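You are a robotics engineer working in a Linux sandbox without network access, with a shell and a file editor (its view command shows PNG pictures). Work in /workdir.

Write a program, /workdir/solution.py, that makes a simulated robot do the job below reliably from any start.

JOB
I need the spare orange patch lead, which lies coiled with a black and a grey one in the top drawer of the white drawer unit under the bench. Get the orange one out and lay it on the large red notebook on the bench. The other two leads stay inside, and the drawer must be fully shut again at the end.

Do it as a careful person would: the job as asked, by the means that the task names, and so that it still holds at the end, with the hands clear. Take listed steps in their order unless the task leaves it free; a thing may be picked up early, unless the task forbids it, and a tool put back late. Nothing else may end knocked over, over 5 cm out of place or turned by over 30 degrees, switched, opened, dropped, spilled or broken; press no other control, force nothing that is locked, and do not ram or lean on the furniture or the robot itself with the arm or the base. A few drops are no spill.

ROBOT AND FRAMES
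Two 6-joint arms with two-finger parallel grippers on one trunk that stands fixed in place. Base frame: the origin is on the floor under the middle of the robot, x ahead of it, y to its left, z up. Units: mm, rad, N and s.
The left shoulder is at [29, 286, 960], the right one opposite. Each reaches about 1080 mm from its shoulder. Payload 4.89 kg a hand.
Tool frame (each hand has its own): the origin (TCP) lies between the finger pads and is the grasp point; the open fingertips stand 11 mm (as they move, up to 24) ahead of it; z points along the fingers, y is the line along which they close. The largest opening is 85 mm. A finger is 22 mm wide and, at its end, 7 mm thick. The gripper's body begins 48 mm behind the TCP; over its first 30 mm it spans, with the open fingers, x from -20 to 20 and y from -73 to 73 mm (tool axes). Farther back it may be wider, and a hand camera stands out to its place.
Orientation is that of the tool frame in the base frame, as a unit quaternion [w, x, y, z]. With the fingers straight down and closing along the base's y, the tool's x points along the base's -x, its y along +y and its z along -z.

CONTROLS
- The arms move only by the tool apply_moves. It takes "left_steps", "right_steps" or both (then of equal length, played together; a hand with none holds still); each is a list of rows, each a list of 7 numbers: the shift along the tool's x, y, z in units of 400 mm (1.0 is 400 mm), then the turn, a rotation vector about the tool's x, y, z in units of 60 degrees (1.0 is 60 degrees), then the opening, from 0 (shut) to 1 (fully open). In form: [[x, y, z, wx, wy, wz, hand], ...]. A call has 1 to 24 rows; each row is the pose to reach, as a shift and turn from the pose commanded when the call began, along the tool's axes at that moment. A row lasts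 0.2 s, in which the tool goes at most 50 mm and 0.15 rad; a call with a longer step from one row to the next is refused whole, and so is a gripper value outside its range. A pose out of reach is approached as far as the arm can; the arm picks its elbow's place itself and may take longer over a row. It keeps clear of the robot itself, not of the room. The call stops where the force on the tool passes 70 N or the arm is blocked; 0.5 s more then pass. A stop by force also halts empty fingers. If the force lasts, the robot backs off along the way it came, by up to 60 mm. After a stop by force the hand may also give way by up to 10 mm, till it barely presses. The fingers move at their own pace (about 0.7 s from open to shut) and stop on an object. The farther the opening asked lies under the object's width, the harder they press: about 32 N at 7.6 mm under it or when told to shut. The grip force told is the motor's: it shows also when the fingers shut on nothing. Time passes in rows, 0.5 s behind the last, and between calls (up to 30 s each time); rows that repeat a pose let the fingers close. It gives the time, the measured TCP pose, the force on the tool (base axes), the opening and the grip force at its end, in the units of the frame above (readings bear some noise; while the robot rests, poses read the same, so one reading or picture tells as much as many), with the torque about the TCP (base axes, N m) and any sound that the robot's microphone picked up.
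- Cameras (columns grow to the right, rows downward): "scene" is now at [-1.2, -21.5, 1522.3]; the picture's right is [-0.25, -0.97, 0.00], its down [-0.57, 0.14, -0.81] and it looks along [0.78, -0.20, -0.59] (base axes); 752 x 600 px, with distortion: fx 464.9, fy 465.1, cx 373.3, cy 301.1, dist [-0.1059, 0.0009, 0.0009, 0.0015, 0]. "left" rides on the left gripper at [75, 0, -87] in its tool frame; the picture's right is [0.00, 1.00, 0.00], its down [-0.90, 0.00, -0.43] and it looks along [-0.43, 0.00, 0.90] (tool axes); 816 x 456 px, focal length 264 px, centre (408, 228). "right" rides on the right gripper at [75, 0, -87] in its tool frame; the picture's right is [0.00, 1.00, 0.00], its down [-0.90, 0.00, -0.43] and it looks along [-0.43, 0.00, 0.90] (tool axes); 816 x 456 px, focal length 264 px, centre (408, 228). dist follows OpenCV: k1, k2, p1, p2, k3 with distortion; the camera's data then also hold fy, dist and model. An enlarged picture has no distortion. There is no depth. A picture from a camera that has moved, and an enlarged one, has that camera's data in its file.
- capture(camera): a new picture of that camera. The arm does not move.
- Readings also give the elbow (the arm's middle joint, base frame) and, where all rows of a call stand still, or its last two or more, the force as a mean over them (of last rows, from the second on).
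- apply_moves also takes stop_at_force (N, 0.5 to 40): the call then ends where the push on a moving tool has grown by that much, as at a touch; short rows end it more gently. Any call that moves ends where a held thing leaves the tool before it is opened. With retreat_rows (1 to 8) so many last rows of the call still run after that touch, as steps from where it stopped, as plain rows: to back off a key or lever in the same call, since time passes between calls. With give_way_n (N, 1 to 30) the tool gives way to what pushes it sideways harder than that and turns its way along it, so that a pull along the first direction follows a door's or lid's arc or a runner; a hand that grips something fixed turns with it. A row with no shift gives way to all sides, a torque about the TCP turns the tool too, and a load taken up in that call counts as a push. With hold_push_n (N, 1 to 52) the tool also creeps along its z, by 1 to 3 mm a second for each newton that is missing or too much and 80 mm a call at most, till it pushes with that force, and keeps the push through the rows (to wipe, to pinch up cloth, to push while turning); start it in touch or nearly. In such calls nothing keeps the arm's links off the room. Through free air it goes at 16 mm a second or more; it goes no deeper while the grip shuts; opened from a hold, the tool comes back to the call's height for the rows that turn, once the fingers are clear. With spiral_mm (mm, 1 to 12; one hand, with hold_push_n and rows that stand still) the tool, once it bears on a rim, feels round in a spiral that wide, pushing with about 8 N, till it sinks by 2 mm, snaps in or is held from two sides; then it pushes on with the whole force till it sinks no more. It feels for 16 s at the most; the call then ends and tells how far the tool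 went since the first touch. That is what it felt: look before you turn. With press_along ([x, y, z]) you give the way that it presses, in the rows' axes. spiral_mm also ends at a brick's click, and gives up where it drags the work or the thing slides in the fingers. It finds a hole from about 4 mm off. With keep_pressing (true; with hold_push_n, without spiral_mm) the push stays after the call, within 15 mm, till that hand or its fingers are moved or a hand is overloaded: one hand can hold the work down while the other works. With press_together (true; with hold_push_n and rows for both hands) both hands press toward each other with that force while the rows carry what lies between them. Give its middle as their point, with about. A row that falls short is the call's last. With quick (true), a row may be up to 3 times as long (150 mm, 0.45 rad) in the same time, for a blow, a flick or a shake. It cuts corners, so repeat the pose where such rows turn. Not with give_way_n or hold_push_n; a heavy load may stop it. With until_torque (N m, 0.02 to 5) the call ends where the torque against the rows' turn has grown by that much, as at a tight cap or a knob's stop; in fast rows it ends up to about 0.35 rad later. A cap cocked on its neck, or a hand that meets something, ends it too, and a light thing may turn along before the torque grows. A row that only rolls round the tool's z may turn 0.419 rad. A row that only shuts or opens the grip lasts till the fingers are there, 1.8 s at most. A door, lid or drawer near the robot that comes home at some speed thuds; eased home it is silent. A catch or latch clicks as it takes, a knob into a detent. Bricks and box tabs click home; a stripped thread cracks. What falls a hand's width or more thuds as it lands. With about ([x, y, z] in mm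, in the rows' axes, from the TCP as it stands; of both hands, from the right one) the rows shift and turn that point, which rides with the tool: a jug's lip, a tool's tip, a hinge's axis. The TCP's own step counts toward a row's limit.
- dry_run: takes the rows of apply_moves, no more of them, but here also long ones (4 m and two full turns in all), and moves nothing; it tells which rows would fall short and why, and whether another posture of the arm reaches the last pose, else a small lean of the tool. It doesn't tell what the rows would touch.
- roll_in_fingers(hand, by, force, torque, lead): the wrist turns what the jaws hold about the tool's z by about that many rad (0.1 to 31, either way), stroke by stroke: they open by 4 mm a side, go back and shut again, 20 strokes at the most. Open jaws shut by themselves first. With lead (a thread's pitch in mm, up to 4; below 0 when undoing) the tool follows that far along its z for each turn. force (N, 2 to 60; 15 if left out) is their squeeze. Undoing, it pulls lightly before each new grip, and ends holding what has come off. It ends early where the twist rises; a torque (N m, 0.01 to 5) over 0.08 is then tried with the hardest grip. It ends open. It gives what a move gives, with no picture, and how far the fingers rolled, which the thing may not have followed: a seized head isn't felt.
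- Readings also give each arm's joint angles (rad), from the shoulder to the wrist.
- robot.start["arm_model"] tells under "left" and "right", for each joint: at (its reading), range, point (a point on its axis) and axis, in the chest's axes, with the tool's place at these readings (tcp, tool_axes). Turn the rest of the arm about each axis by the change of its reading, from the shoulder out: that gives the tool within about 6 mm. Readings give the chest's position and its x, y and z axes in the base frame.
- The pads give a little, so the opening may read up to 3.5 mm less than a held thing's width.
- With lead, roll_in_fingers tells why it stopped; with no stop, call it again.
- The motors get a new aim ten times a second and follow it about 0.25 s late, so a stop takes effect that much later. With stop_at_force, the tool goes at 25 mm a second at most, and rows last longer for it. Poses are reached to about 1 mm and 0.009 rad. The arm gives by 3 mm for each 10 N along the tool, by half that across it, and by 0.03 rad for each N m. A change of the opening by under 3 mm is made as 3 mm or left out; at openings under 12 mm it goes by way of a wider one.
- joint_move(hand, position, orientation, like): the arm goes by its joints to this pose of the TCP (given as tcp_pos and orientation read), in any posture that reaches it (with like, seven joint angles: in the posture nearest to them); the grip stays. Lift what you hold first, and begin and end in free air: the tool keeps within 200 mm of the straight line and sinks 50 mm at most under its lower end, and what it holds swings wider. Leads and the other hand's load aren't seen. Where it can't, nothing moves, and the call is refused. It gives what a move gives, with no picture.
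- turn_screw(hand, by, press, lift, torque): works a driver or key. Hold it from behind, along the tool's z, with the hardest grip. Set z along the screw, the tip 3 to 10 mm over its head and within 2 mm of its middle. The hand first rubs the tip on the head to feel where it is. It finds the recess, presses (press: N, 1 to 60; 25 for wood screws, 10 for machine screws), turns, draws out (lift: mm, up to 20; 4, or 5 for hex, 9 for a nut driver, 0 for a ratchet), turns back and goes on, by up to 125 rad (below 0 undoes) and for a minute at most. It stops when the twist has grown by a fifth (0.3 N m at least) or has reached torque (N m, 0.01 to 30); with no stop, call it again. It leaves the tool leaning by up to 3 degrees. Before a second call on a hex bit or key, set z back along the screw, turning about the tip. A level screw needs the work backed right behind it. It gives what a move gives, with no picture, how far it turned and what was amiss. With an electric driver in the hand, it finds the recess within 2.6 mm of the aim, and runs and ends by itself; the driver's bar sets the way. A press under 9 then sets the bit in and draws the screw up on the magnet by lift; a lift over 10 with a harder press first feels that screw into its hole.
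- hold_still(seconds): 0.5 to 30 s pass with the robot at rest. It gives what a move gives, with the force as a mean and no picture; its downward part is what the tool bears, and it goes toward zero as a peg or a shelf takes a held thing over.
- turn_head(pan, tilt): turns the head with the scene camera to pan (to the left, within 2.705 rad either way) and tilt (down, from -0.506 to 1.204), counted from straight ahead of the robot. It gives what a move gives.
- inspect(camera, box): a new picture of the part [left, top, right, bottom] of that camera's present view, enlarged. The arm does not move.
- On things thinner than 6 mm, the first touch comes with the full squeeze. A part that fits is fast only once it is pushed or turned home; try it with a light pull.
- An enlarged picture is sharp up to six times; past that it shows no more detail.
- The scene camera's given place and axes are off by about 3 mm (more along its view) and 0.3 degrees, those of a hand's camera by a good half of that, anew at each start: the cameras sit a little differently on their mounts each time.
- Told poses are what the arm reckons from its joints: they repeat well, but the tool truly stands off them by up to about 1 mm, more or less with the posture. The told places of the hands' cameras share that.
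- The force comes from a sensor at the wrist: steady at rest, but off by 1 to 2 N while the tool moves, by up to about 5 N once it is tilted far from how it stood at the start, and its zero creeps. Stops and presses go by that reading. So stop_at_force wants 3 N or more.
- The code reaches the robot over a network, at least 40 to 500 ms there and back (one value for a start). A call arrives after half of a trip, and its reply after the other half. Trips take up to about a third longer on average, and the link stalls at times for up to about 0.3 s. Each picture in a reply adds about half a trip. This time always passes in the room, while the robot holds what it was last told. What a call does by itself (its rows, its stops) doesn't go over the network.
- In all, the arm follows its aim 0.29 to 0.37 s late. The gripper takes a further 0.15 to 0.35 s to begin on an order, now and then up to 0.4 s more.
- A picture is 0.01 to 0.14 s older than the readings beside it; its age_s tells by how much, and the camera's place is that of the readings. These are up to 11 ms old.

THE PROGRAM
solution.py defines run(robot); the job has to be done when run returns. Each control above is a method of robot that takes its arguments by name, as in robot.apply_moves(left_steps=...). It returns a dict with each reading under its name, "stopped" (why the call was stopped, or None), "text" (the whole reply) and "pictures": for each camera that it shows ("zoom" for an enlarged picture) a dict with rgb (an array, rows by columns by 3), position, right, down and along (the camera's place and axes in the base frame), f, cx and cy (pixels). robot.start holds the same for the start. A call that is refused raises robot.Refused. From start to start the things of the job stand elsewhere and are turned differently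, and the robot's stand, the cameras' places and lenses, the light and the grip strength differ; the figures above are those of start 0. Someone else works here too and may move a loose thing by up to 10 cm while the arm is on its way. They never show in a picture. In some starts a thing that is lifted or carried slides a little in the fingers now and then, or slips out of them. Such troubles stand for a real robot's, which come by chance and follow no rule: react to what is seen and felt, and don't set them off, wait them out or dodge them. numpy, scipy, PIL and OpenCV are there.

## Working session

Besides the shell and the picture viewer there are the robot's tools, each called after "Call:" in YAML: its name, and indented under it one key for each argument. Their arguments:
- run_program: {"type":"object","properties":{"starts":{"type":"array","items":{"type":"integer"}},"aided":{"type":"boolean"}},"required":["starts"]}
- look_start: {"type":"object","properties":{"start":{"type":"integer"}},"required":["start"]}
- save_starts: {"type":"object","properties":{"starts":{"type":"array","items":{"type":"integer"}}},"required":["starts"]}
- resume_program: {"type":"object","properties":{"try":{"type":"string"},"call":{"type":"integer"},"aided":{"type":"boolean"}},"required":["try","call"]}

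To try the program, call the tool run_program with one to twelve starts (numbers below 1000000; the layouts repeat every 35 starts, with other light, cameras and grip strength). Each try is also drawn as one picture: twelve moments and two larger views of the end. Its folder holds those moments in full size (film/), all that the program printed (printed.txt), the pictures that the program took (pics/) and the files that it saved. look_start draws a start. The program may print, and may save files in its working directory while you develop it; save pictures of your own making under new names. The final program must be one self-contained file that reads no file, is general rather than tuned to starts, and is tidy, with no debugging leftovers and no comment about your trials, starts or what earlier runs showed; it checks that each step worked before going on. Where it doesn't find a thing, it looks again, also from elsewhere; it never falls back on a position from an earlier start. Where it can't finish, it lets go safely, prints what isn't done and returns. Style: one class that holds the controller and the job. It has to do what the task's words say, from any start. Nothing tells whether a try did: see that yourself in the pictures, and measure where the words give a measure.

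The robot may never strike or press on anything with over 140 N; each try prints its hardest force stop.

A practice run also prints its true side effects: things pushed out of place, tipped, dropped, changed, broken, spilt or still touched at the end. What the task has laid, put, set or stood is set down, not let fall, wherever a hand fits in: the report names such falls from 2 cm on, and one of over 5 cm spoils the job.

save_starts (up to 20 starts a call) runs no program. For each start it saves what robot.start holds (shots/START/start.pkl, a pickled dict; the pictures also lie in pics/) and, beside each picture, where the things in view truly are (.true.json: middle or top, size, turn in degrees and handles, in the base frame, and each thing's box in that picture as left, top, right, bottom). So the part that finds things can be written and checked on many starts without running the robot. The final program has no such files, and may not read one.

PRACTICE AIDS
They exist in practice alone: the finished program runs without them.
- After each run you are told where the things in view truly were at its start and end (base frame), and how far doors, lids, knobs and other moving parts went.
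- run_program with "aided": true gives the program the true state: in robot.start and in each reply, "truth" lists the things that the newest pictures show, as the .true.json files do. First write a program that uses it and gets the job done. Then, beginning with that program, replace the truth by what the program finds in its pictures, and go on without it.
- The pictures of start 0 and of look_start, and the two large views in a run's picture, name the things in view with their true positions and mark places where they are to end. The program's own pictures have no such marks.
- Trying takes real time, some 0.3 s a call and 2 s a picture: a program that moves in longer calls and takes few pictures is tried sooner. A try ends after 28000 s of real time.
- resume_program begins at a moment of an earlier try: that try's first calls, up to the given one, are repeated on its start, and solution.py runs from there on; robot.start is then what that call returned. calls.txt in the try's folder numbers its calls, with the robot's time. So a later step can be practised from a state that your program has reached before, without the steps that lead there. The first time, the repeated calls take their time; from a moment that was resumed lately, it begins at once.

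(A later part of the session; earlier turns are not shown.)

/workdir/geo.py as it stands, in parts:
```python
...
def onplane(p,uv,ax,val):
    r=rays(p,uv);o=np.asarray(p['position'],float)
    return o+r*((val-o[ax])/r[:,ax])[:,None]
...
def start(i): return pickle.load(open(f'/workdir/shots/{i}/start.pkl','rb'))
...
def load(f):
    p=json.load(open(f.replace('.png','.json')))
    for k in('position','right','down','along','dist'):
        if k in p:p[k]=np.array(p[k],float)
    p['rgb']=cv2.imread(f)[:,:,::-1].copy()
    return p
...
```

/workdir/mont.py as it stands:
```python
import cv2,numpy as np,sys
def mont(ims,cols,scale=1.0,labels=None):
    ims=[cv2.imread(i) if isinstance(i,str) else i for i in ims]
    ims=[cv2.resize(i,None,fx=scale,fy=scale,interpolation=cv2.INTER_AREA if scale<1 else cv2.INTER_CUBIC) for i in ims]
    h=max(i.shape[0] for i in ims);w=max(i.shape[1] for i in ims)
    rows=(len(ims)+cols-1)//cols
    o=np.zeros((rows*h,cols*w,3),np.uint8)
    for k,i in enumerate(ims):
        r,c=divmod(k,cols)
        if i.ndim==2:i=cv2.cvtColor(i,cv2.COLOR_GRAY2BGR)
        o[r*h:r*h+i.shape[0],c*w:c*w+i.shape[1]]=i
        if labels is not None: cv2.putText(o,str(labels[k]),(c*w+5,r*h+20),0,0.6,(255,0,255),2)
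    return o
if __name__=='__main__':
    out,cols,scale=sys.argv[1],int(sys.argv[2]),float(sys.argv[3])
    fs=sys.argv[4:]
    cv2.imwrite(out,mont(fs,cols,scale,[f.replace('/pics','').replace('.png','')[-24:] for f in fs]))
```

View /workdir/tmp/a.png

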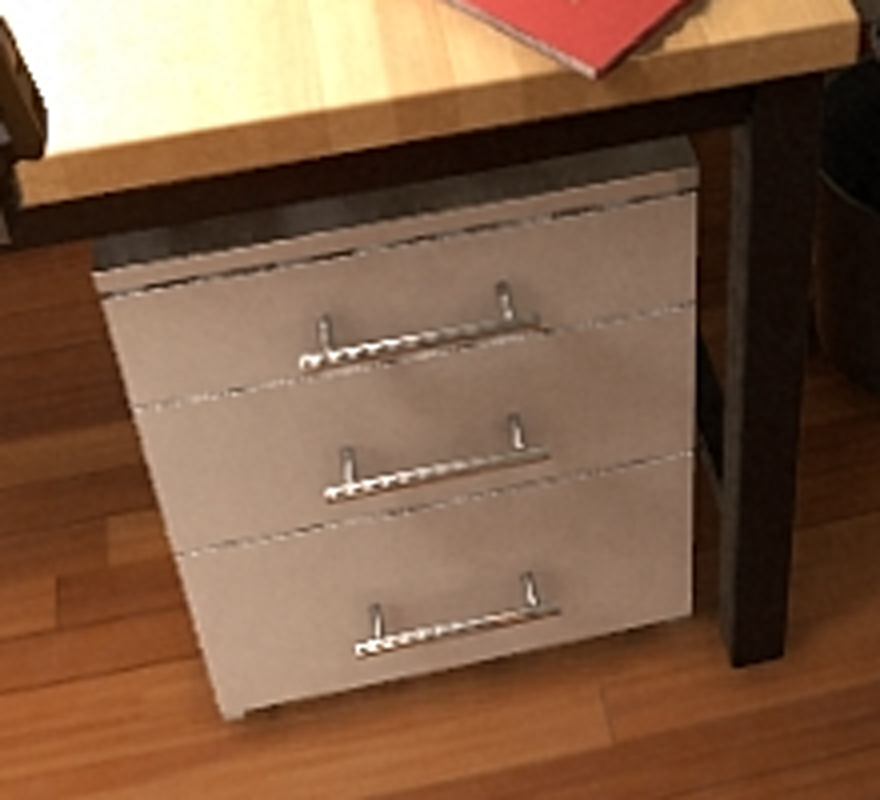

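```bash
cd /workdir && cat > kin.py <<'E'
from geo import *
from scipy.optimize import least_squares
np.set_printoptions(suppress=True,precision=2,linewidth=200)
S=start(0)
def fk(hand,q):
    m=S['arm_model'][hand];R=np.eye(3);t=np.array([0,0,960.]);pts=[]
    for a,p,q0,qi in zip(m['axis'],m['point'],m['at'],q):
        pts.append(R@p+t)
        Ri=Rot.from_rotvec(np.array(a)*(qi-q0)).as_matrix()
        t=t+R@(p-Ri@p);R=R@Ri
    return R@m['tcp']+t,R@np.array(m['tool_axes']).T,np.array(pts)
def ik(hand,p,R,q0=None):
    m=S['arm_model'][hand];idx=[0,1,3,4,5,6]
    q0=np.array(m['at'] if q0 is None else q0);rg=np.array(m['range'])[idx]
    def f(x):
        q=np.zeros(7);q[idx]=x;a,B,_=fk(hand,q)
        return np.r_[(a-p)/300,Rot.from_matrix(B@R.T).as_rotvec()]
    r=least_squares(f,np.clip(q0[idx],rg[:,0]+1e-4,rg[:,1]-1e-4),bounds=(rg[:,0],rg[:,1]))
    q=np.zeros(7);q[idx]=r.x
    return q,np.linalg.norm(r.fun)
def frame(z,x):
    z=np.array(z,float);z/=np.linalg.norm(z);x=np.array(x,float);x-=z*(x@z);x/=np.linalg.norm(x)
    return np.c_[x,np.cross(z,x),z]
def path(hand,poses,q=None,n=12,show=True):
    from scipy.spatial.transform import Slerp
    q=np.array(S['arm_model'][hand]['at']) if q is None else q
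    for p,R in poses:
        p0,R0,_=fk(hand,q);sl=Slerp([0,1],Rot.from_matrix([R0,R]));w=0
        for s in np.linspace(0,1,n+1)[1:]:
            q,e=ik(hand,p0+(np.array(p)-p0)*s,sl(s).as_matrix(),q);w=max(w,e)
        P=fk(hand,q)[2]
        if show:print(hand,np.array(p),'q',q[[0,1,3,4,5,6]],'err %.3f'%w,'elb',P[3].round(),'w1',P[4].round(),'w2',P[5].round(),'w3',P[6].round())
    return q
if __name__=='__main__':
    for hand in('left','right'):
      for sx in(1,-1):
        for tilt in(20,45):
            print(hand,sx,tilt)
            a=np.radians(tilt);R=frame([np.cos(a),0,-np.sin(a)],[0,sx,0])
            path(hand,[([700,-70,650],R),([915,-120,516],R),([650,-70,516],R),([430,-70,516],R)])
E
python3 kin.py
```

```text
left 1 20
left [700 -70 650] q [ 0.66  1.48  1.24  3.86  2.18 -1.31] err 0.000 elb [390. 155. 999.] w1 [517.  56. 642.] w2 [440. -44. 642.] w3 [567. -70. 699.]
left [ 915 -120  516] q [ 0.52  1.95  0.23  3.25  1.97 -1.33] err 0.253 elb [399. 219. 801.] w1 [677.  62. 574.] w2 [615. -49. 574.] w3 [746. -79. 617.]
left [650 -70 516] q [ 0.71  1.77  1.02  3.91  2.23 -1.28] err 0.000 elb [371. 142. 877.] w1 [473.  54. 509.] w2 [390. -42. 509.] w3 [517. -70. 565.]
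left [430 -70 516] q [ 1.02  1.69  1.42  4.07  2.5  -1.06] err 0.000 elb [274.  56. 908.] w1 [281.  45. 517.] w2 [173. -21. 517.] w3 [297. -70. 565.]
left 1 45
left [700 -70 650] q [ 0.61  1.23  1.41  3.33  1.99 -1.11] err 0.000 elb [ 385.  185. 1102.] w1 [538.  78. 758.] w2 [465. -26. 758.] w3 [600. -70. 750.]
left [ 915 -120  516] q [ 0.5   1.95  0.05  2.72  1.88 -1.2 ] err 0.122 elb [403. 225. 801.] w1 [715.  54. 637.] w2 [655. -57. 637.] w3 [790. -96. 632.]
left [650 -70 516] q [ 0.65  1.49  1.32  3.48  2.02 -1.07] err 0.000 elb [392. 157. 995.] w1 [494.  78. 625.] w2 [417. -22. 625.] w3 [550. -70. 616.]
left [430 -70 516] q [ 0.93  1.41  1.72  3.67  2.17 -0.81] err 0.000 elb [ 306.   80. 1028.] w1 [309.  75. 636.] w2 [208.  -1. 636.] w3 [330. -70. 616.]
left -1 20
left [700 -70 650] q [0.66 1.48 1.24 3.86 2.18 1.83] err 0.000 elb [390. 155. 999.] w1 [517.  56. 642.] w2 [440. -44. 642.] w3 [567. -70. 699.]
left [ 915 -120  516] q [0.52 1.95 0.23 3.25 1.97 1.81] err 0.253 elb [399. 219. 801.] w1 [677.  62. 574.] w2 [615. -49. 574.] w3 [746. -79. 617.]
left [650 -70 516] q [0.71 1.77 1.02 3.91 2.23 1.86] err 0.000 elb [371. 142. 877.] w1 [473.  54. 509.] w2 [390. -42. 509.] w3 [517. -70. 565.]
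left [430 -70 516] q [1.02 1.69 1.42 4.07 2.5  2.08] err 0.000 elb [274.  56. 909.] w1 [281.  45. 517.] w2 [173. -21. 517.] w3 [297. -70. 565.]
left -1 45
left [700 -70 650] q [0.61 1.23 1.41 3.33 1.99 2.03] err 0.000 elb [ 385.  185. 1102.] w1 [538.  78. 758.] w2 [465. -26. 758.] w3 [600. -70. 750.]
left [ 915 -120  516] q [0.5  1.95 0.05 2.72 1.88 1.94] err 0.122 elb [403. 225. 801.] w1 [715.  54. 637.] w2 [655. -57. 637.] w3 [790. -96. 632.]
left [650 -70 516] q [0.65 1.49 1.32 3.48 2.02 2.07] err 0.000 elb [392. 157. 995.] w1 [494.  78. 625.] w2 [417. -22. 625.] w3 [550. -70. 616.]
left [430 -70 516] q [0.93 1.41 1.71 3.67 2.17 2.33] err 0.000 elb [ 306.   80. 1028.] w1 [309.  75. 636.] w2 [208.  -1. 636.] w3 [330. -70. 616.]
right 1 20
right [700 -70 650] q [0.45 1.41 1.56 4.16 1.99 1.74] err 0.000 elb [ 434. -230. 1026.] w1 [ 494. -201.  640.] w2 [439. -86. 640.] w3 [566. -70. 699.]
right [ 915 -120  516] q [0.25 1.94 0.5  3.66 1.81 1.66] err 0.000 elb [ 442. -314.  806.] w1 [ 685. -252.  505.] w2 [ 654. -129.  505.] w3 [ 781. -120.  565.]
right [650 -70 516] q [0.5  1.72 1.35 4.25 2.04 1.75] err 0.000 elb [ 426. -213.  897.] w1 [ 450. -200.  506.] w2 [389. -88. 506.] w3 [516. -70. 565.]
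right [430 -70 516] q [0.82 1.75 1.69 4.51 2.33 1.92] err 0.000 elb [ 340. -109.  886.] w1 [ 263. -191.  511.] w2 [ 170. -104.  511.] w3 [296. -70. 565.]
right 1 45
right [700 -70 650] q [0.41 1.16 1.71 3.61 1.86 1.87] err 0.000 elb [ 414. -258. 1131.] w1 [ 512. -216.  754.] w2 [461. -99. 754.] w3 [600. -70. 750.]
right [ 915 -120  516] q [0.23 1.65 0.84 3.26 1.73 1.74] err 0.000 elb [ 471. -315.  928.] w1 [ 703. -260.  617.] w2 [ 674. -137.  617.] w3 [ 815. -120.  616.]
right [650 -70 516] q [0.45 1.45 1.61 3.79 1.88 1.9 ] err 0.000 elb [ 437. -231. 1011.] w1 [ 467. -217.  620.] w2 [ 412. -102.  620.] w3 [550. -70. 616.]
right [430 -70 516] q [0.71 1.48 1.98 4.11 2.05 2.12] err 0.000 elb [ 375. -137.  999.] w1 [ 282. -218.  627.] w2 [ 199. -122.  627.] w3 [330. -70. 616.]
right -1 20
right [700 -70 650] q [ 0.45  1.41  1.56  4.16  1.99 -1.41] err 0.000 elb [ 434. -230. 1026.] w1 [ 494. -201.  640.] w2 [439. -86. 640.] w3 [566. -70. 699.]
right [ 915 -120  516] q [ 0.25  1.94  0.5   3.66  1.81 -1.48] err 0.000 elb [ 442. -314.  806.] w1 [ 685. -252.  505.] w2 [ 654. -129.  505.] w3 [ 781. -120.  565.]
right [650 -70 516] q [ 0.5   1.72  1.35  4.25  2.04 -1.39] err 0.000 elb [ 426. -213.  897.] w1 [ 450. -200.  506.] w2 [389. -88. 506.] w3 [516. -70. 565.]
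right [430 -70 516] q [ 0.82  1.75  1.69  4.51  2.33 -1.22] err 0.000 elb [ 340. -109.  886.] w1 [ 263. -191.  511.] w2 [ 170. -104.  511.] w3 [296. -70. 565.]
right -1 45
right [700 -70 650] q [ 0.41  1.16  1.71  3.61  1.86 -1.27] err 0.000 elb [ 414. -258. 1131.] w1 [ 512. -216.  754.] w2 [461. -99. 754.] w3 [600. -70. 750.]
right [ 915 -120  516] q [ 0.23  1.65  0.84  3.26  1.73 -1.4 ] err 0.000 elb [ 471. -315.  928.] w1 [ 703. -260.  617.] w2 [ 674. -137.  617.] w3 [ 815. -120.  616.]
right [650 -70 516] q [ 0.45  1.45  1.61  3.79  1.88 -1.24] err 0.000 elb [ 437. -231. 1011.] w1 [ 467. -217.  620.] w2 [ 412. -102.  620.] w3 [550. -70. 616.]
right [430 -70 516] q [ 0.71  1.48  1.98  4.11  2.05 -1.02] err 0.000 elb [ 375. -137.  999.] w1 [ 282. -218.  627.] w2 [ 199. -122.  627.] w3 [330. -70. 616.]
```

```bash
cd /workdir && cat > base_x.py <<'E'
import numpy as np, cv2, pickle
from scipy.spatial.transform import Rotation as Rot
np.set_printoptions(suppress=True,precision=2,linewidth=200)
def frame(z,x):
    z=np.array(z,float);z/=np.linalg.norm(z);x=np.array(x,float);x-=z*(x@z);x/=np.linalg.norm(x)
    return np.c_[x,np.cross(z,x),z]
DOWN=frame([0,0,-1],[-1,0,0])
class X:
    def __init__(s,robot):
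        s.r=robot;s.s=robot.start;s.grip={h:min(1,robot.start[h+'_opening']/85) for h in('left','right')}
    def pose(s,h='right'):
        return np.array(s.s[h+'_tcp_pos']),Rot.from_quat(s.s[h+'_orientation'],scalar_first=True).as_matrix()
    def go(s,p=None,R=None,grip=None,h='right',step=40,turn=0.13,hold=0,**kw):
        p0,R0=s.pose(h);p=p0 if p is None else np.array(p,float);R=R0 if R is None else R
        if grip is not None:s.grip[h]=grip
        while True:
            p0,R0=s.pose(h)
            d=R0.T@(p-p0);w=Rot.from_matrix(R0.T@R).as_rotvec()
            n=max(1,int(np.ceil(max(np.linalg.norm(d)/step,np.linalg.norm(w)/turn))))
            fr=[min(1,(i+1)/n) for i in range(n+hold)]
            rows=[[*(d*f/400),*(w*f/(np.pi/3)),s.grip[h]] for f in fr[:24]]
            s.s=s.r.apply_moves(**{h+'_steps':[[float(v) for v in r] for r in rows]},**kw)
            print('go',h,p,'->',s.s['t'],s.s[h+'_tcp_pos'],'F',s.s[h+'_ft_force'],'T',s.s[h+'_wrist_torque'],'o',s.s[h+'_opening'],s.s[h+'_gripper_force'],s.s['stopped'],list(s.s['pictures']))
            if len(fr)<=24 or s.s['stopped']:return s.s
E
cat base_x.py > solution.py; cat >> solution.py <<'E'
def run(robot):
    x=X(robot)
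    print(robot.start['truth'])
    T=robot.start['truth']; T=T['things'] if isinstance(T,dict) else T
    H=np.array([t for t in T if 'handles' in t][0]['handles'][0])
    x.go([450,480,1000],h='left')
    print(x.s['text']);print(x.s.keys())
    x.go([480,-400,1000])
    r=robot.turn_head(pan=-0.08,tilt=0.85);print(r['text'],list(r['pictures']))
    r=robot.capture(camera='scene');print(r['text'],r.keys())
    r=robot.inspect(camera='scene',box=[270,220,490,420]);print(r['text'],{k:v for k,v in r['pictures']['zoom'].items() if k!='rgb'},r['pictures']['zoom']['rgb'].shape)
    a=np.radians(40);R=frame([np.cos(a),0,-np.sin(a)],[0,-1,0])
    x.go(H+[-250,0,200],R)
    robot.capture(camera='right')
    x.go(H-R[:,2]*80,R,grip=0.45)
    robot.capture(camera='right')
    x.go(H,R,step=10,stop_at_force=10)
    robot.capture(camera='right')
    x.go(grip=0,hold=3)
    robot.capture(camera='right')
    robot.capture(camera='scene')
    for i in range(4):
        x.go(H-[100*(i+1),0,0],R,step=15)
        print(x.s['text'])
    robot.capture(camera='scene')
    x.go(grip=0.45,hold=3)
    p,_=x.pose()
    x.go(p-R[:,2]*40)
    x.go(p+[0,0,170],frame([0.3,0,-1],[0,-1,0]))
    x.go(p+[120,0,260],DOWN,grip=1)
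    r=robot.capture(camera='right');print(r['truth'])
    x.go([500,-400,900])
    r=robot.turn_head(pan=-0.08,tilt=1.0)
    r=robot.capture(camera='scene');print(r['truth'])
    r=robot.inspect(camera='scene',box=[270,200,490,400])
    x.go([500,-400,800],frame([-0.3,0,-1],[1,0.3,0]))
    robot.capture(camera='right')
E
```

```text
(no output)
```

Call:
run_program:
  starts: [0]
  aided: true

```text
start 0: the program ran to its end; ended at 49 s after 30 calls; force stops 0; side effects: drawers drawer3 was changed; picture: runs/002_start0/film.png
truly, at the start (base frame, mm): notebook middle [959.0, -189.0, 766.0], turned 128.0 degrees; top pedestal drawer middle [1106.0, -70.0, 503.0], slid to 0.0 (shut 0.0, open 455.0)
truly, at the end (base frame, mm): coiled patch lead middle [782.0, -171.0, 499.0], turned -82.0 degrees; notebook middle [959.0, -189.0, 766.0], turned 128.0 degrees; top pedestal drawer middle [706.0, -70.0, 503.0], slid to 400.0 (shut 0.0, open 455.0)
truly, parts that move: top pedestal drawer slides from 0 (shut) to 455 (open) mm: 0 at the start, 0 to 400 on the way, 400 at the end; middle pedestal drawer slides from 0 (shut) to 455 (open) mm: 0 at the start, 0 to 0 on the way, 0 at the end; ink pad lid turns from 0 (shut) to 115 (open) degrees: -0 at the start, -0 to -0 on the way, -0 at the end
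, 367.0, 1373.1]
right_tcp_pos: [465.8, -71.0, 516.0]
right_orientation: [0.296, -0.639, 0.642, -0.302]
right_ft_force: [5.2, -12.3, 3.8]
right_wrist_torque: [0.35, -0.01, 0.24]
right_opening: 11.2
right_gripper_force: 31.5
right_joint angles: [0.681, 1.52, 0.0, 1.895, 4.157, 2.08, -1.087]
right_elbow: [385.0, -147.1, 982.0]
right joints allow a turn about the tool's z of: [4.014, -1.92]
chest position: [-0.0, -0.1, 960.0]
chest axes: [[1.0, 0.0, 0.0], [0.0, 1.0, 0.0002], [0.0, -0.0002, 1.0]]
head pan, tilt: [-0.08, 0.852]
go right [465.8 -71.  516. ] -> 31.5 [465.8, -71.1, 516.0] F [0.8, 0.6, 0.7] T [0.0, 0.07, 0.01] o 38.2 0.0 None []
go right [435.16 -71.1  541.71] -> 32.8 [433.4, -68.0, 540.6] F [0.6, 0.7, 0.4] T [0.0, 0.02, -0.02] o 38.2 0.1 None []
go right [465.8 -71.1 686. ] -> 34.6 [465.9, -71.3, 686.6] F [0.0, 0.3, -0.2] T [-0.02, -0.03, -0.02] o 38.2 0.1 None []
go right [585.8 -71.1 776. ] -> 38.1 [585.3, -69.7, 776.2] F [0.1, 0.2, -0.1] T [-0.02, -0.01, 0.0] o 85.3 0.1 None []
[{'name': 'coiled patch lead', 'centre': [782.0, -171.0, 499.0], 'size': [119.0, 118.0, 18.0], 'yaw': -82.0, 'tilt': 0, 'foot_top_z': [490.0, 508.0]}, {'name': 'notebook', 'centre': [959.0, -189.0, 766.0], 'size': [155.0, 210.0, 13.0], 'yaw': 128.0, 'tilt': 0, 'foot_top_z': [760.0, 773.0]}, {'name': 'top pedestal drawer', 'centre': [706.0, -70.0, 503.0], 'handles': [[465.0, -70.0, 516.0]], 'moves': 'slides', 'axis': [-1.0, 0.0, 0.0], 'now': 400.0, 'shut_open': [0.0, 455.0]}, {'name': 'coiled patch lead', 'centre': [696.0, -2.0, 499.0], 'size': [119.0, 115.0, 18.0], 'yaw': -90.0, 'tilt': 0, 'foot_top_z': [490.0, 508.0]}, {'name': 'coiled patch lead', 'centre': [927.0, -11.0, 499.0], 'size': [122.0, 119.0, 18.0], 'yaw': 10.0, 'tilt': 0, 'foot_top_z': [490.0, 508.0]}]
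go right [ 500. -400.  900.] -> 41.2 [498.6, -400.3, 898.7] F [0.0, 0.3, 0.3] T [-0.05, -0.01, 0.0] o 85.3 0.1 None []
[{'name': 'coiled patch lead', 'centre': [782.0, -171.0, 499.0], 'size': [119.0, 118.0, 18.0], 'yaw': -82.0, 'tilt': 0, 'foot_top_z': [490.0, 508.0]}, {'name': 'notebook', 'centre': [959.0, -189.0, 766.0], 'size': [155.0, 210.0, 13.0], 'yaw': 128.0, 'tilt': 0, 'foot_top_z': [760.0, 773.0]}, {'name': 'top pedestal drawer', 'centre': [706.0, -70.0, 503.0], 'handles': [[465.0, -70.0, 516.0]], 'moves': 'slides', 'axis': [-1.0, 0.0, 0.0], 'now': 400.0, 'shut_open': [0.0, 455.0]}]
go right [ 500. -400.  800.] -> 48.4 [499.6, -399.8, 800.5] F [0.4, -0.5, 0.3] T [0.04, 0.03, -0.04] o 85.3 0.0 None []
```

View /workdir/runs/002_start0/film.png

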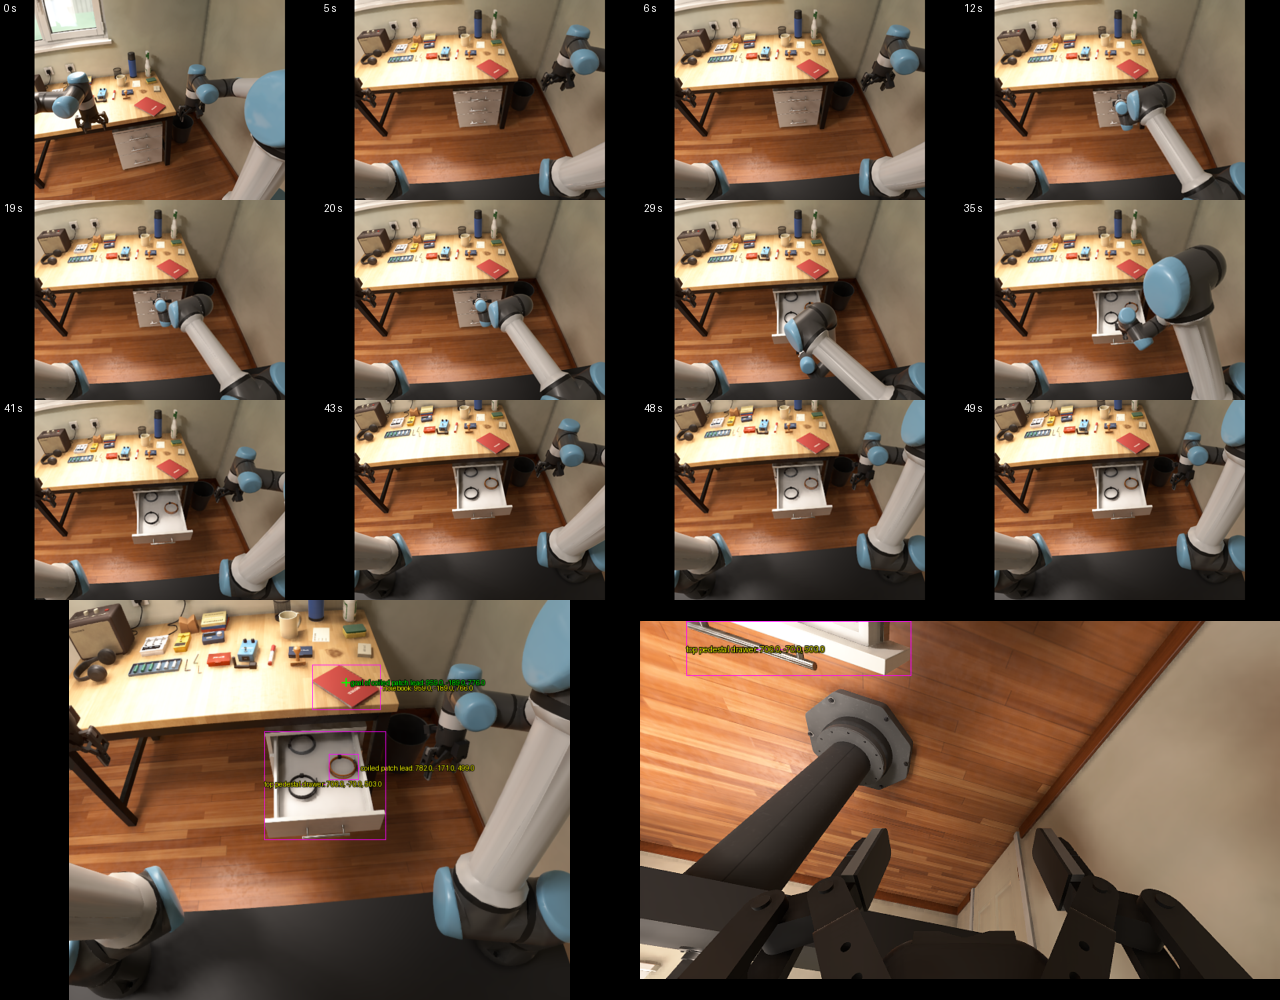

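```bash
cd /workdir/runs/002_start0; ls . pics film; grep -v -E '^(left_|right_|chest|head|t:)' printed.txt | cut -c1-600| head -50; cat calls.txt | cut -c1-150 | head
```

```text
.:
calls.txt
film
film.png
pics
printed.txt
solution.py

film:
00_0s.png
01_5s.png
02_6s.png
03_12s.png
04_19s.png
05_20s.png
06_29s.png
07_35s.png
08_41s.png
09_43s.png
10_48s.png
11_49s.png

pics:
000_left.json
000_left.png
000_right.json
000_right.png
000_scene.json
000_scene.png
005_scene.json
005_scene.png
006_zoom.json
006_zoom.png
008_right.json
008_right.png
011_right.json
011_right.png
013_right.json
013_right.png
016_right.json
016_right.png
017_scene.json
017_scene.png
023_scene.json
023_scene.png
029_right.json
029_right.png
033_scene.json
033_scene.png
034_zoom.json
034_zoom.png
037_right.json
037_right.png
[{'name': 'notebook', 'centre': [959.0, -189.0, 766.0], 'size': [155.0, 210.0, 13.0], 'yaw': 128.0, 'tilt': 0, 'foot_top_z': [760.0, 773.0]}, {'name': 'top pedestal drawer', 'centre': [1106.0, -70.0, 503.0], 'handles': [[865.0, -70.0, 516.0]], 'moves': 'slides', 'axis': [-1.0, 0.0, 0.0], 'now': 0.0, 'shut_open': [0.0, 455.0]}]
go left [ 450.  480. 1000.] -> 2.6 [449.3, 479.5, 1000.1] F [0.2, -0.3, 0.1] T [0.06, 0.0, 0.02] o 85.3 0.0 None []
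left joints allow a turn about the tool's z of: [2.443, -3.491]
dict_keys(['stopped', 'text', 't', 'left_tcp_pos', 'left_orientation', 'left_ft_force', 'left_wrist_torque', 'left_opening', 'left_gripper_force', 'left_joint angles', 'left_elbow', 'right_tcp_pos', 'right_orientation', 'right_ft_force', 'right_wrist_torque', 'right_opening', 'right_gripper_force', 'right_joint angles', 'right_elbow', "left joints allow a turn about the tool's z of", 'chest position', 'chest axes', 'head pan, tilt', 'truth', 'pictures'])
go right [ 480. -400. 1000.] -> 4.0 [479.9, -399.9, 999.8] F [0.5, 0.4, -0.1] T [-0.06, 0.08, 0.0] o 85.3 0.0 None []
taken dict_keys(['stopped', 'text', 'taken', 'truth', 'pictures'])
2.96 times; it has an f, cx and cy of its own {'position': array([  -8.2,   -6.3, 1503.8]), 'right': array([-0.08, -1.  ,  0.  ]), 'down': array([-0.75,  0.06, -0.66]), 'along': array([ 0.66, -0.05, -0.75]), 'f': 1377.4, 'cx': 356.1, 'cy': 242.5, 'age_s': 0.02} (599, 752, 3)
go right [615. -70. 716.] -> 9.7 [613.9, -71.2, 714.6] F [-0.2, 0.2, 1.1] T [0.05, 0.02, 0.05] o 85.3 0.1 None []
go right [803.72 -70.   567.42] -> 12.2 [804.1, -67.8, 568.1] F [-0.1, 0.6, 0.8] T [0.0, 0.0, 0.02] o 38.9 0.1 None []
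go right [865. -70. 516.] -> 16.6 [865.6, -70.6, 515.9] F [0.1, 0.5, 0.5] T [0.0, -0.04, 0.01] o 38.9 0.1 None []
go right [865.6 -70.6 515.9] -> 19.2 [866.0, -70.6, 516.3] F [1.8, 1.6, 1.9] T [-0.15, 0.0, -0.5] o 11.5 31.8 None []
go right [765. -70. 516.] -> 22.0 [765.2, -70.7, 516.3] F [3.3, -2.9, 1.6] T [0.24, -0.08, 0.2] o 11.2 31.6 None []
right joints allow a turn about the tool's z of: [4.363, -1.745]
go right [665. -70. 516.] -> 24.3 [665.1, -71.0, 516.4] F [4.8, -7.1, 1.4] T [0.26, 0.08, 0.26] o 11.2 32.0 None []
right joints allow a turn about the tool's z of: [4.189, -1.745]
go right [565. -70. 516.] -> 26.5 [564.8, -70.8, 516.2] F [4.8, -9.4, 1.4] T [0.11, -0.12, 0.06] o 11.2 31.4 None []
right joints allow a turn about the tool's z of: [4.189, -1.745]
go right [465. -70. 516.] -> 28.8 [465.8, -71.0, 516.0] F [5.2, -12.3, 3.8] T [0.35, -0.01, 0.24] o 11.2 31.5 None []
right joints allow a turn about the tool's z of: [4.014, -1.92]
go right [465.8 -71.  516. ] -> 31.5 [465.8, -71.1, 516.0] F [0.8, 0.6, 0.7] T [0.0, 0.07, 0.01] o 38.2 0.0 None []
go right [435.16 -71.1  541.71] -> 32.8 [433.4, -68.0, 540.6] F [0.6, 0.7, 0.4] T [0.0, 0.02, -0.02] o 38.2 0.1 None []
go right [465.8 -71.1 686. ] -> 34.6 [465.9, -71.3, 686.6] F [0.0, 0.3, -0.2] T [-0.02, -0.03, -0.02] o 38.2 0.1 None []
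go right [585.8 -71.1 776. ] -> 38.1 [585.3, -69.7, 776.2] F [0.1, 0.2, -0.1] T [-0.02, -0.01, 0.0] o 85.3 0.1 None []
[{'name': 'coiled patch lead', 'centre': [782.0, -171.0, 499.0], 'size': [119.0, 118.0, 18.0], 'yaw': -82.0, 'tilt': 0, 'foot_top_z': [490.0, 508.0]}, {'name': 'notebook', 'centre': [959.0, -189.0, 766.0], 'size': [155.0, 210.0, 13.0], 'yaw': 128.0, 'tilt': 0, 'foot_top_z': [760.0, 773.0]}, {'name': 'top pedestal drawer', 'centre': [706.0, -70.0, 503.0], 'handles': [[465.0, -70.0, 516.0]], 'moves': 'slides', 'axis': [-1.0, 0.0, 0.0], 'now': 400.0, 'shut_open': [0.0, 455.0]}, {'name': 'coiled patch lead', 'centre': [696.0, -2.0, 499.0], 'size': [119.0, 115.0, 18.0], 'yaw': -90.0, 'tilt': 0, 'fo
go right [ 500. -400.  900.] -> 41.2 [498.6, -400.3, 898.7] F [0.0, 0.3, 0.3] T [-0.05, -0.01, 0.0] o 85.3 0.1 None []
[{'name': 'coiled patch lead', 'centre': [782.0, -171.0, 499.0], 'size': [119.0, 118.0, 18.0], 'yaw': -82.0, 'tilt': 0, 'foot_top_z': [490.0, 508.0]}, {'name': 'notebook', 'centre': [959.0, -189.0, 766.0], 'size': [155.0, 210.0, 13.0], 'yaw': 128.0, 'tilt': 0, 'foot_top_z': [760.0, 773.0]}, {'name': 'top pedestal drawer', 'centre': [706.0, -70.0, 503.0], 'handles': [[465.0, -70.0, 516.0]], 'moves': 'slides', 'axis': [-1.0, 0.0, 0.0], 'now': 400.0, 'shut_open': [0.0, 455.0]}]
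go right [ 500. -400.  800.] -> 48.4 [499.6, -399.8, 800.5] F [0.4, -0.5, 0.3] T [0.04, 0.03, -0.04] o 85.3 0.0 None []
1 2.6 s apply_moves
2 4.0 s apply_moves
3 5.4 s turn_head
4 5.6 s capture
5 5.9 s inspect
6 9.7 s apply_moves
7 9.9 s capture
8 12.2 s apply_moves
9 12.4 s capture
10 16.6 s apply_moves
```

View /workdir/runs/002_start0/pics/034_zoom.png

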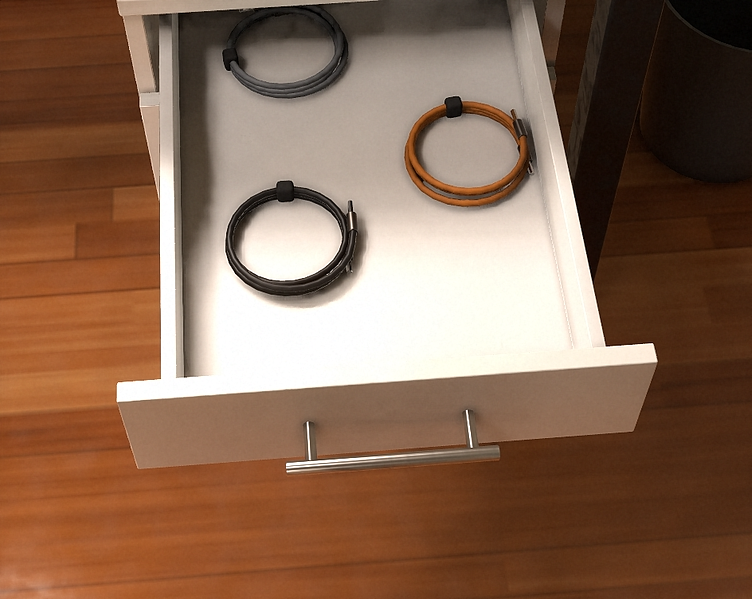

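```bash
cd /workdir; P=runs/002_start0/pics; python3 mont.py tmp/a.jpg 2 1 $P/008_right.png $P/011_right.png $P/016_right.png $P/029_right.png; cat $P/006_zoom.json; echo; cat $P/005_scene.json
```

```text
{"position": [-8.2, -6.3, 1503.8], "right": [-0.0807, -0.9967, 0.0], "down": [-0.7495, 0.0607, -0.6592], "along": [0.6571, -0.0532, -0.752], "f": 1377.4, "cx": 356.1, "cy": 242.5, "age_s": 0.02}
{"position": [-8.2, -6.3, 1503.8], "right": [-0.0807, -0.9967, 0.0], "down": [-0.7495, 0.0607, -0.6592], "along": [0.6571, -0.0532, -0.7519], "f": 464.9, "cx": 373.3, "cy": 301.1, "fy": 465.1, "dist": [-0.1059, 0.0009, 0.0009, 0.0015, 0], "model": "radial", "age_s": 0.034}
```

View /workdir/tmp/a.jpg

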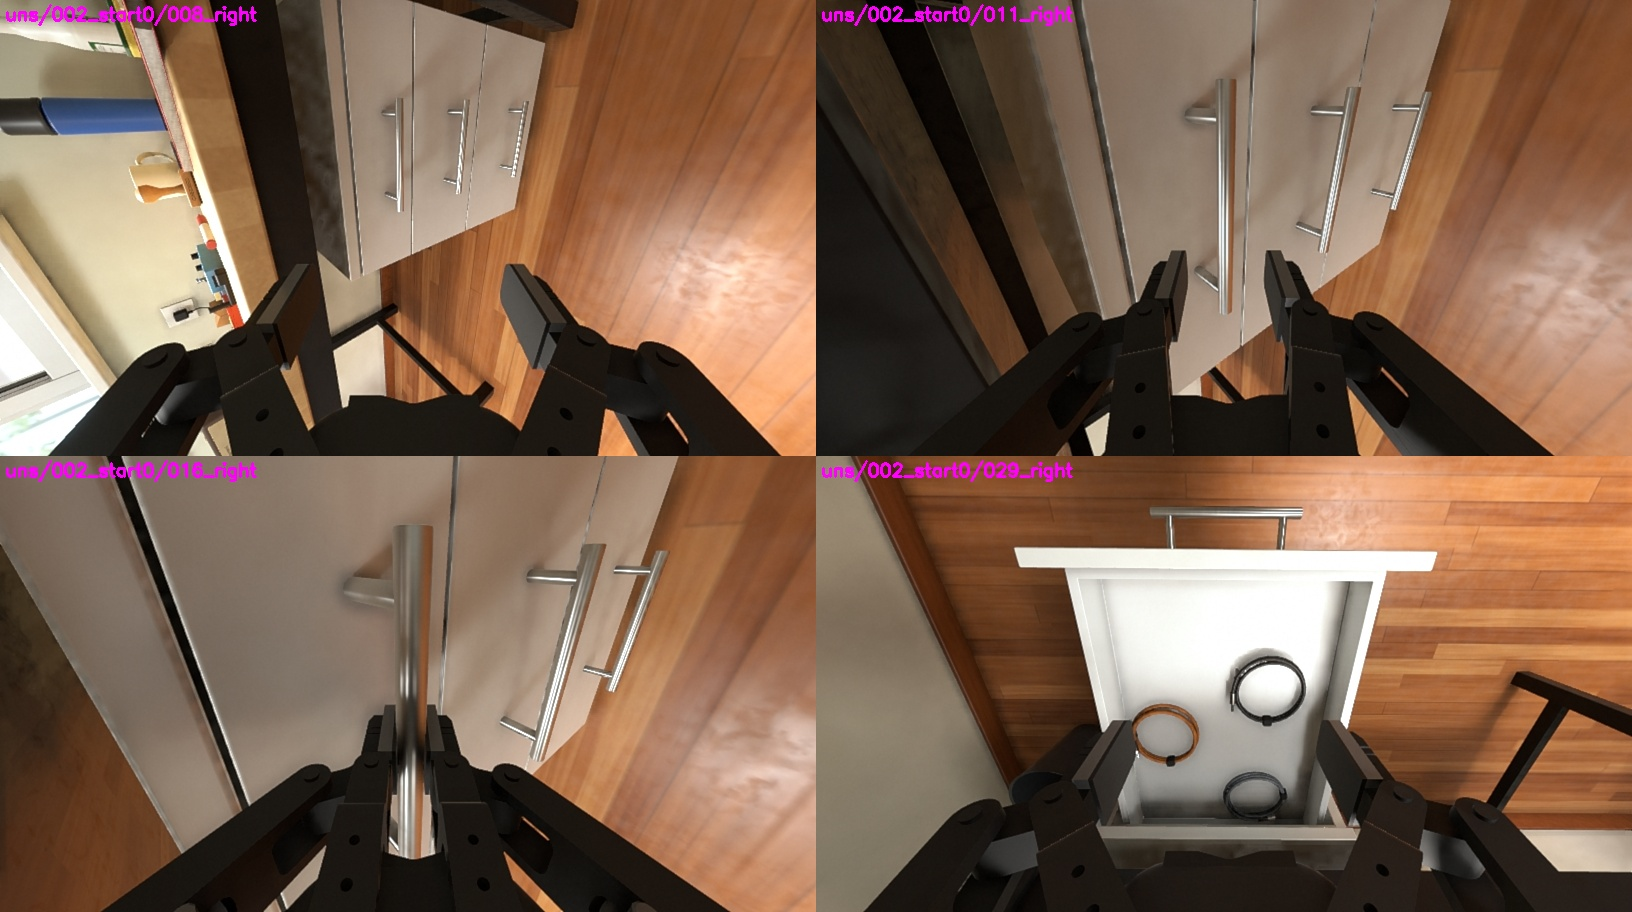

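View /workdir/runs/002_start0/pics/006_zoom.png

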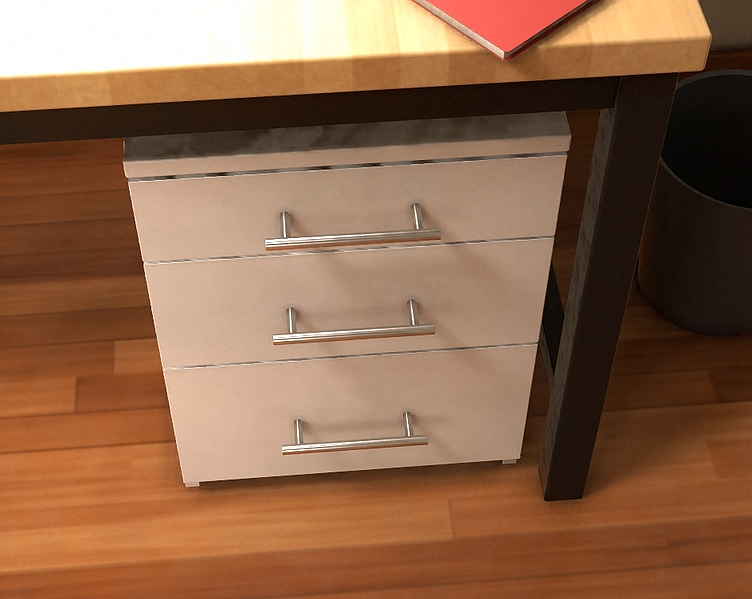

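```bash
cd /workdir; python3 -c "
from kin import *
P='runs/002_start0/pics/'
z=load(P+'034_zoom.png');r=load(P+'029_right.png');z0=load(P+'006_zoom.png');r0=load(P+'008_right.png')
o=np.array([816,456])
for n,a,b in[('front top outer L',[117,402],[1437,552]),('front top inner L',[117,382],[1431,571]),('front top outer R',[657,363],[1015,547]),('side L outer',[161,379],[1386,571]),('side L inner',[175,378],[1374,571]),('side R outer',[605,346],[1066,569]),('floor L',[214,376],[1343,590]),('bar L',[286,468],[1302,513]),('bar R',[499,453],[1150,511])]:
    print(n,tri([(z,a),(r,np.array(b)-o)]))
print(onplane(z,[[214,376],[207,100],[572,346],[520,80]],2,490))
print(onplane(z0,[[124,162],[569,134],[128,181],[143,262],[162,368],[184,482]],0,900))
print(onplane(z0,[[300,59],[300,92]],0,841))
print(onplane(z0,[[541,500],[583,498]],2,0))
print(onplane(z0,[[300,126]],0,860))
for tilt in (30,45):
  a=np.radians(tilt)
  path('right',[([560,-300,850],frame([0.5,0,-1],[0,-1,0])),([700,-120,600],frame([np.sin(a),-.1,-np.cos(a)],[0,0,1])),([780,-120,505],frame([np.sin(a),-.1,-np.cos(a)],[0,0,1])),([960,-130,790],frame([np.sin(a),-.1,-np.cos(a)],[0,0,1]))])
"
cat runs/002_start0/calls.txt | tail -12
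cat > base_x.py <<'E'
import numpy as np, cv2, pickle
from scipy.spatial.transform import Rotation as Rot
np.set_printoptions(suppress=True,precision=2,linewidth=200)
def frame(z,x):
    z=np.array(z,float);z/=np.linalg.norm(z);x=np.array(x,float);x-=z*(x@z);x/=np.linalg.norm(x)
    return np.c_[x,np.cross(z,x),z]
def lean(yaw,tilt):
    y,a=np.radians([yaw,tilt])
    return frame([np.sin(a)*np.cos(y),np.sin(a)*np.sin(y),-np.cos(a)],[np.cos(a)*np.cos(y),np.cos(a)*np.sin(y),np.sin(a)])
DOWN=frame([0,0,-1],[-1,0,0])
class X:
    def __init__(s,robot):
        s.r=robot;s.s=robot.start
        if 'left_opening' not in s.s:s.s=robot.hold_still(seconds=0.5)
        s.grip={h:min(1,s.s[h+'_opening']/85) for h in('left','right')}
        s.cmd={h:s.pose(h) for h in('left','right')}
    def pose(s,h='right'):
        return np.array(s.s[h+'_tcp_pos']),Rot.from_quat(s.s[h+'_orientation'],scalar_first=True).as_matrix()
    def go(s,p=None,R=None,grip=None,h='right',step=40,turn=0.13,hold=0,**kw):
        p0,R0=s.cmd[h];p=p0 if p is None else np.array(p,float);R=R0 if R is None else R
        if grip is not None:s.grip[h]=grip
        while True:
            p0,R0=s.cmd[h]
            d=R0.T@(p-p0);w=Rot.from_matrix(R0.T@R).as_rotvec()
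            n=max(1,int(np.ceil(max(np.linalg.norm(d)/step,np.linalg.norm(w)/turn))))
            fr=[min(1,(i+1)/n) for i in range(n+hold)]
            rows=[[*(d*f/400),*(w*f/(np.pi/3)),s.grip[h]] for f in fr[:24]]
            s.s=s.r.apply_moves(**{h+'_steps':[[float(v) for v in r] for r in rows]},**kw)
            f=fr[:24][-1];s.cmd[h]=(p0+R0@d*f,R0@Rot.from_rotvec(w*f).as_matrix())
            pm,Rm=s.pose(h)
            extra=[l for l in s.s['text'].split('\n') if not l.startswith(('left','right','chest','head','t:'))]
            print('go',h,s.cmd[h][0],'->',s.s['t'],pm-s.cmd[h][0],(Rot.from_matrix(Rm@s.cmd[h][1].T).as_rotvec()*1000).round(),'F',s.s[h+'_ft_force'],'T',s.s[h+'_wrist_torque'],'o',s.s[h+'_opening'],s.s[h+'_gripper_force'],s.s['stopped'],extra)
            if s.s['stopped']:s.cmd[h]=s.pose(h)
            if len(fr)<=24 or s.s['stopped']:return s.s
    def cap(s,c='right'):
        r=s.r.capture(camera=c)
        for t in r.get('truth',[]):
            if 'lead' in t['name']:print('   ',t)
        return r
E
cat base_x.py > solution.py; cat >> solution.py <<'E'
def run(robot):
    x=X(robot)
    C=np.array([782,-171,499.])
    x.go([600,-150,700],frame([.5,0,-1],[0,-1,0]))
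    R=lean(-10,45)
    G=C+[53*np.sin(.1745),53*np.cos(.1745),0];G[2]=490+2+(22+11)*.707;G[:2]-=R[:2,2]*12
    x.go(G-R[:,2]*110,R,grip=.45,hold=2)
    x.cap()
    robot.inspect(camera='right',box=[380,100,620,260])
    x.go(G-R[:,2]*30,R,hold=2)
    x.cap()
    x.go(G,R,step=5,stop_at_force=5)
    x.go(G-[0,0,8],R,step=1,stop_at_force=4)
    x.go(x.cmd['right'][0]+[0,0,3],hold=2)
    x.cap()
    x.go(grip=0,hold=3)
    x.cap()
    x.go(x.cmd['right'][0]+[0,0,40],step=10,hold=3)
    x.cap()
    x.go([680,-60,620],step=20)
    x.go([680,-60,840],step=20,hold=2)
    x.cap();x.cap('scene')
    x.go([680,-60,620],step=20)
    x.go(G+[0,0,25],step=20)
    x.go(G-[0,0,8],step=2,stop_at_force=4)
    x.cap()
    x.go(grip=.45,hold=3)
    x.go(G-R[:,2]*60,R)
    x.cap()
    # near side, tilted about the tangent
    a=np.radians(30);R=frame([np.sin(a),0,-np.cos(a)],[0,-1,0])
    G=C+[-53,0,0]-R[:,2]*14
    x.go(G-R[:,2]*100,R,grip=.35)
    x.go(G+[0,0,12],R,step=5,stop_at_force=4)
    x.go(G-[0,0,5],R,step=1,stop_at_force=4)
    x.go(x.cmd['right'][0]+[0,0,2],hold=2)
    x.cap()
    x.go(grip=0,hold=3)
    x.cap()
    x.go(x.cmd['right'][0]+[0,0,50],step=10,hold=3)
    x.cap()
E
```

```text
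front top outer L [501.45 136.47 573.05]
front top inner L [518.68 136.46 573.38]
front top outer R [ 501.7  -281.13  568.26]
side L outer [521.93 101.38 561.58]
side L inner [522.41  90.18 559.98]
side R outer [ 523.19 -243.06  559.63]
floor L [540.7   66.26 535.18]
bar L [462.84  13.17 515.59]
bar R [ 462.51 -156.47  512.13]
[[ 564.02   66.64  490.  ]
 [ 868.55   65.71  490.  ]
 [ 568.82 -236.93  490.  ]
 [ 869.57 -236.37  490.  ]]
[[ 900.    135.05  596.91]
 [ 900.   -279.97  600.24]
 [ 900.    134.52  571.55]
 [ 900.    134.08  454.53]
 [ 900.    134.1   274.98]
 [ 900.    132.23   37.75]]
[[841.   -29.41 761.9 ]
 [841.   -28.31 725.88]]
[[ 861.45 -308.09    0.  ]
 [ 860.04 -360.85    0.  ]]
[[860.   -27.58 668.63]]
right [ 560 -300  850] q [-0.04  0.28  2.38  3.12  1.55 -1.6 ] err 0.000 elb [ 176. -417. 1369.] w1 [ 358. -424. 1022.] w2 [ 362. -297. 1022.] w3 [ 496. -300.  977.]
right [ 700 -120  600] q [ 0.34  1.14  1.68  3.3   1.83 -2.67] err 0.000 elb [ 423. -285. 1136.] w1 [ 537. -245.  763.] w2 [ 495. -125.  763.] w3 [ 629. -106.  722.]
right [ 780 -120  505] q [ 0.3   1.42  1.31  3.2   1.81 -2.71] err 0.000 elb [ 459. -290. 1026.] w1 [ 612. -243.  668.] w2 [ 575. -122.  668.] w3 [ 709. -106.  627.]
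right [ 960 -130  790] q [ 0.22  1.17  0.87  2.53  1.78 -2.77] err 0.000 elb [ 440. -327. 1127.] w1 [ 782. -249.  951.] w2 [ 754. -125.  951.] w3 [ 889. -116.  912.]
right [ 560 -300  850] q [-0.04  0.28  2.38  3.12  1.55 -1.6 ] err 0.000 elb [ 176. -417. 1369.] w1 [ 358. -424. 1022.] w2 [ 362. -297. 1022.] w3 [ 496. -300.  977.]
right [ 700 -120  600] q [ 0.37  1.26  1.69  3.67  1.92 -2.77] err 0.000 elb [ 436. -268. 1089.] w1 [ 505. -241.  704.] w2 [ 460. -123.  704.] w3 [ 600. -106.  700.]
right [ 780 -120  505] q [ 0.32  1.52  1.29  3.55  1.89 -2.8 ] err 0.000 elb [ 461. -279.  980.] w1 [ 579. -240.  608.] w2 [ 539. -119.  608.] w3 [ 680. -106.  605.]
right [ 960 -130  790] q [ 0.24  1.18  1.02  2.95  1.84 -2.87] err 0.000 elb [ 440. -321. 1122.] w1 [ 749. -246.  892.] w2 [ 719. -123.  892.] w3 [ 860. -116.  890.]
19 29.0 s capture
20 31.5 s apply_moves
21 32.8 s apply_moves
22 34.6 s apply_moves
23 38.1 s apply_moves
24 38.3 s capture
25 41.2 s apply_moves
26 42.5 s turn_head
27 42.7 s capture
28 43.0 s inspect
29 48.4 s apply_moves
30 48.6 s capture
```

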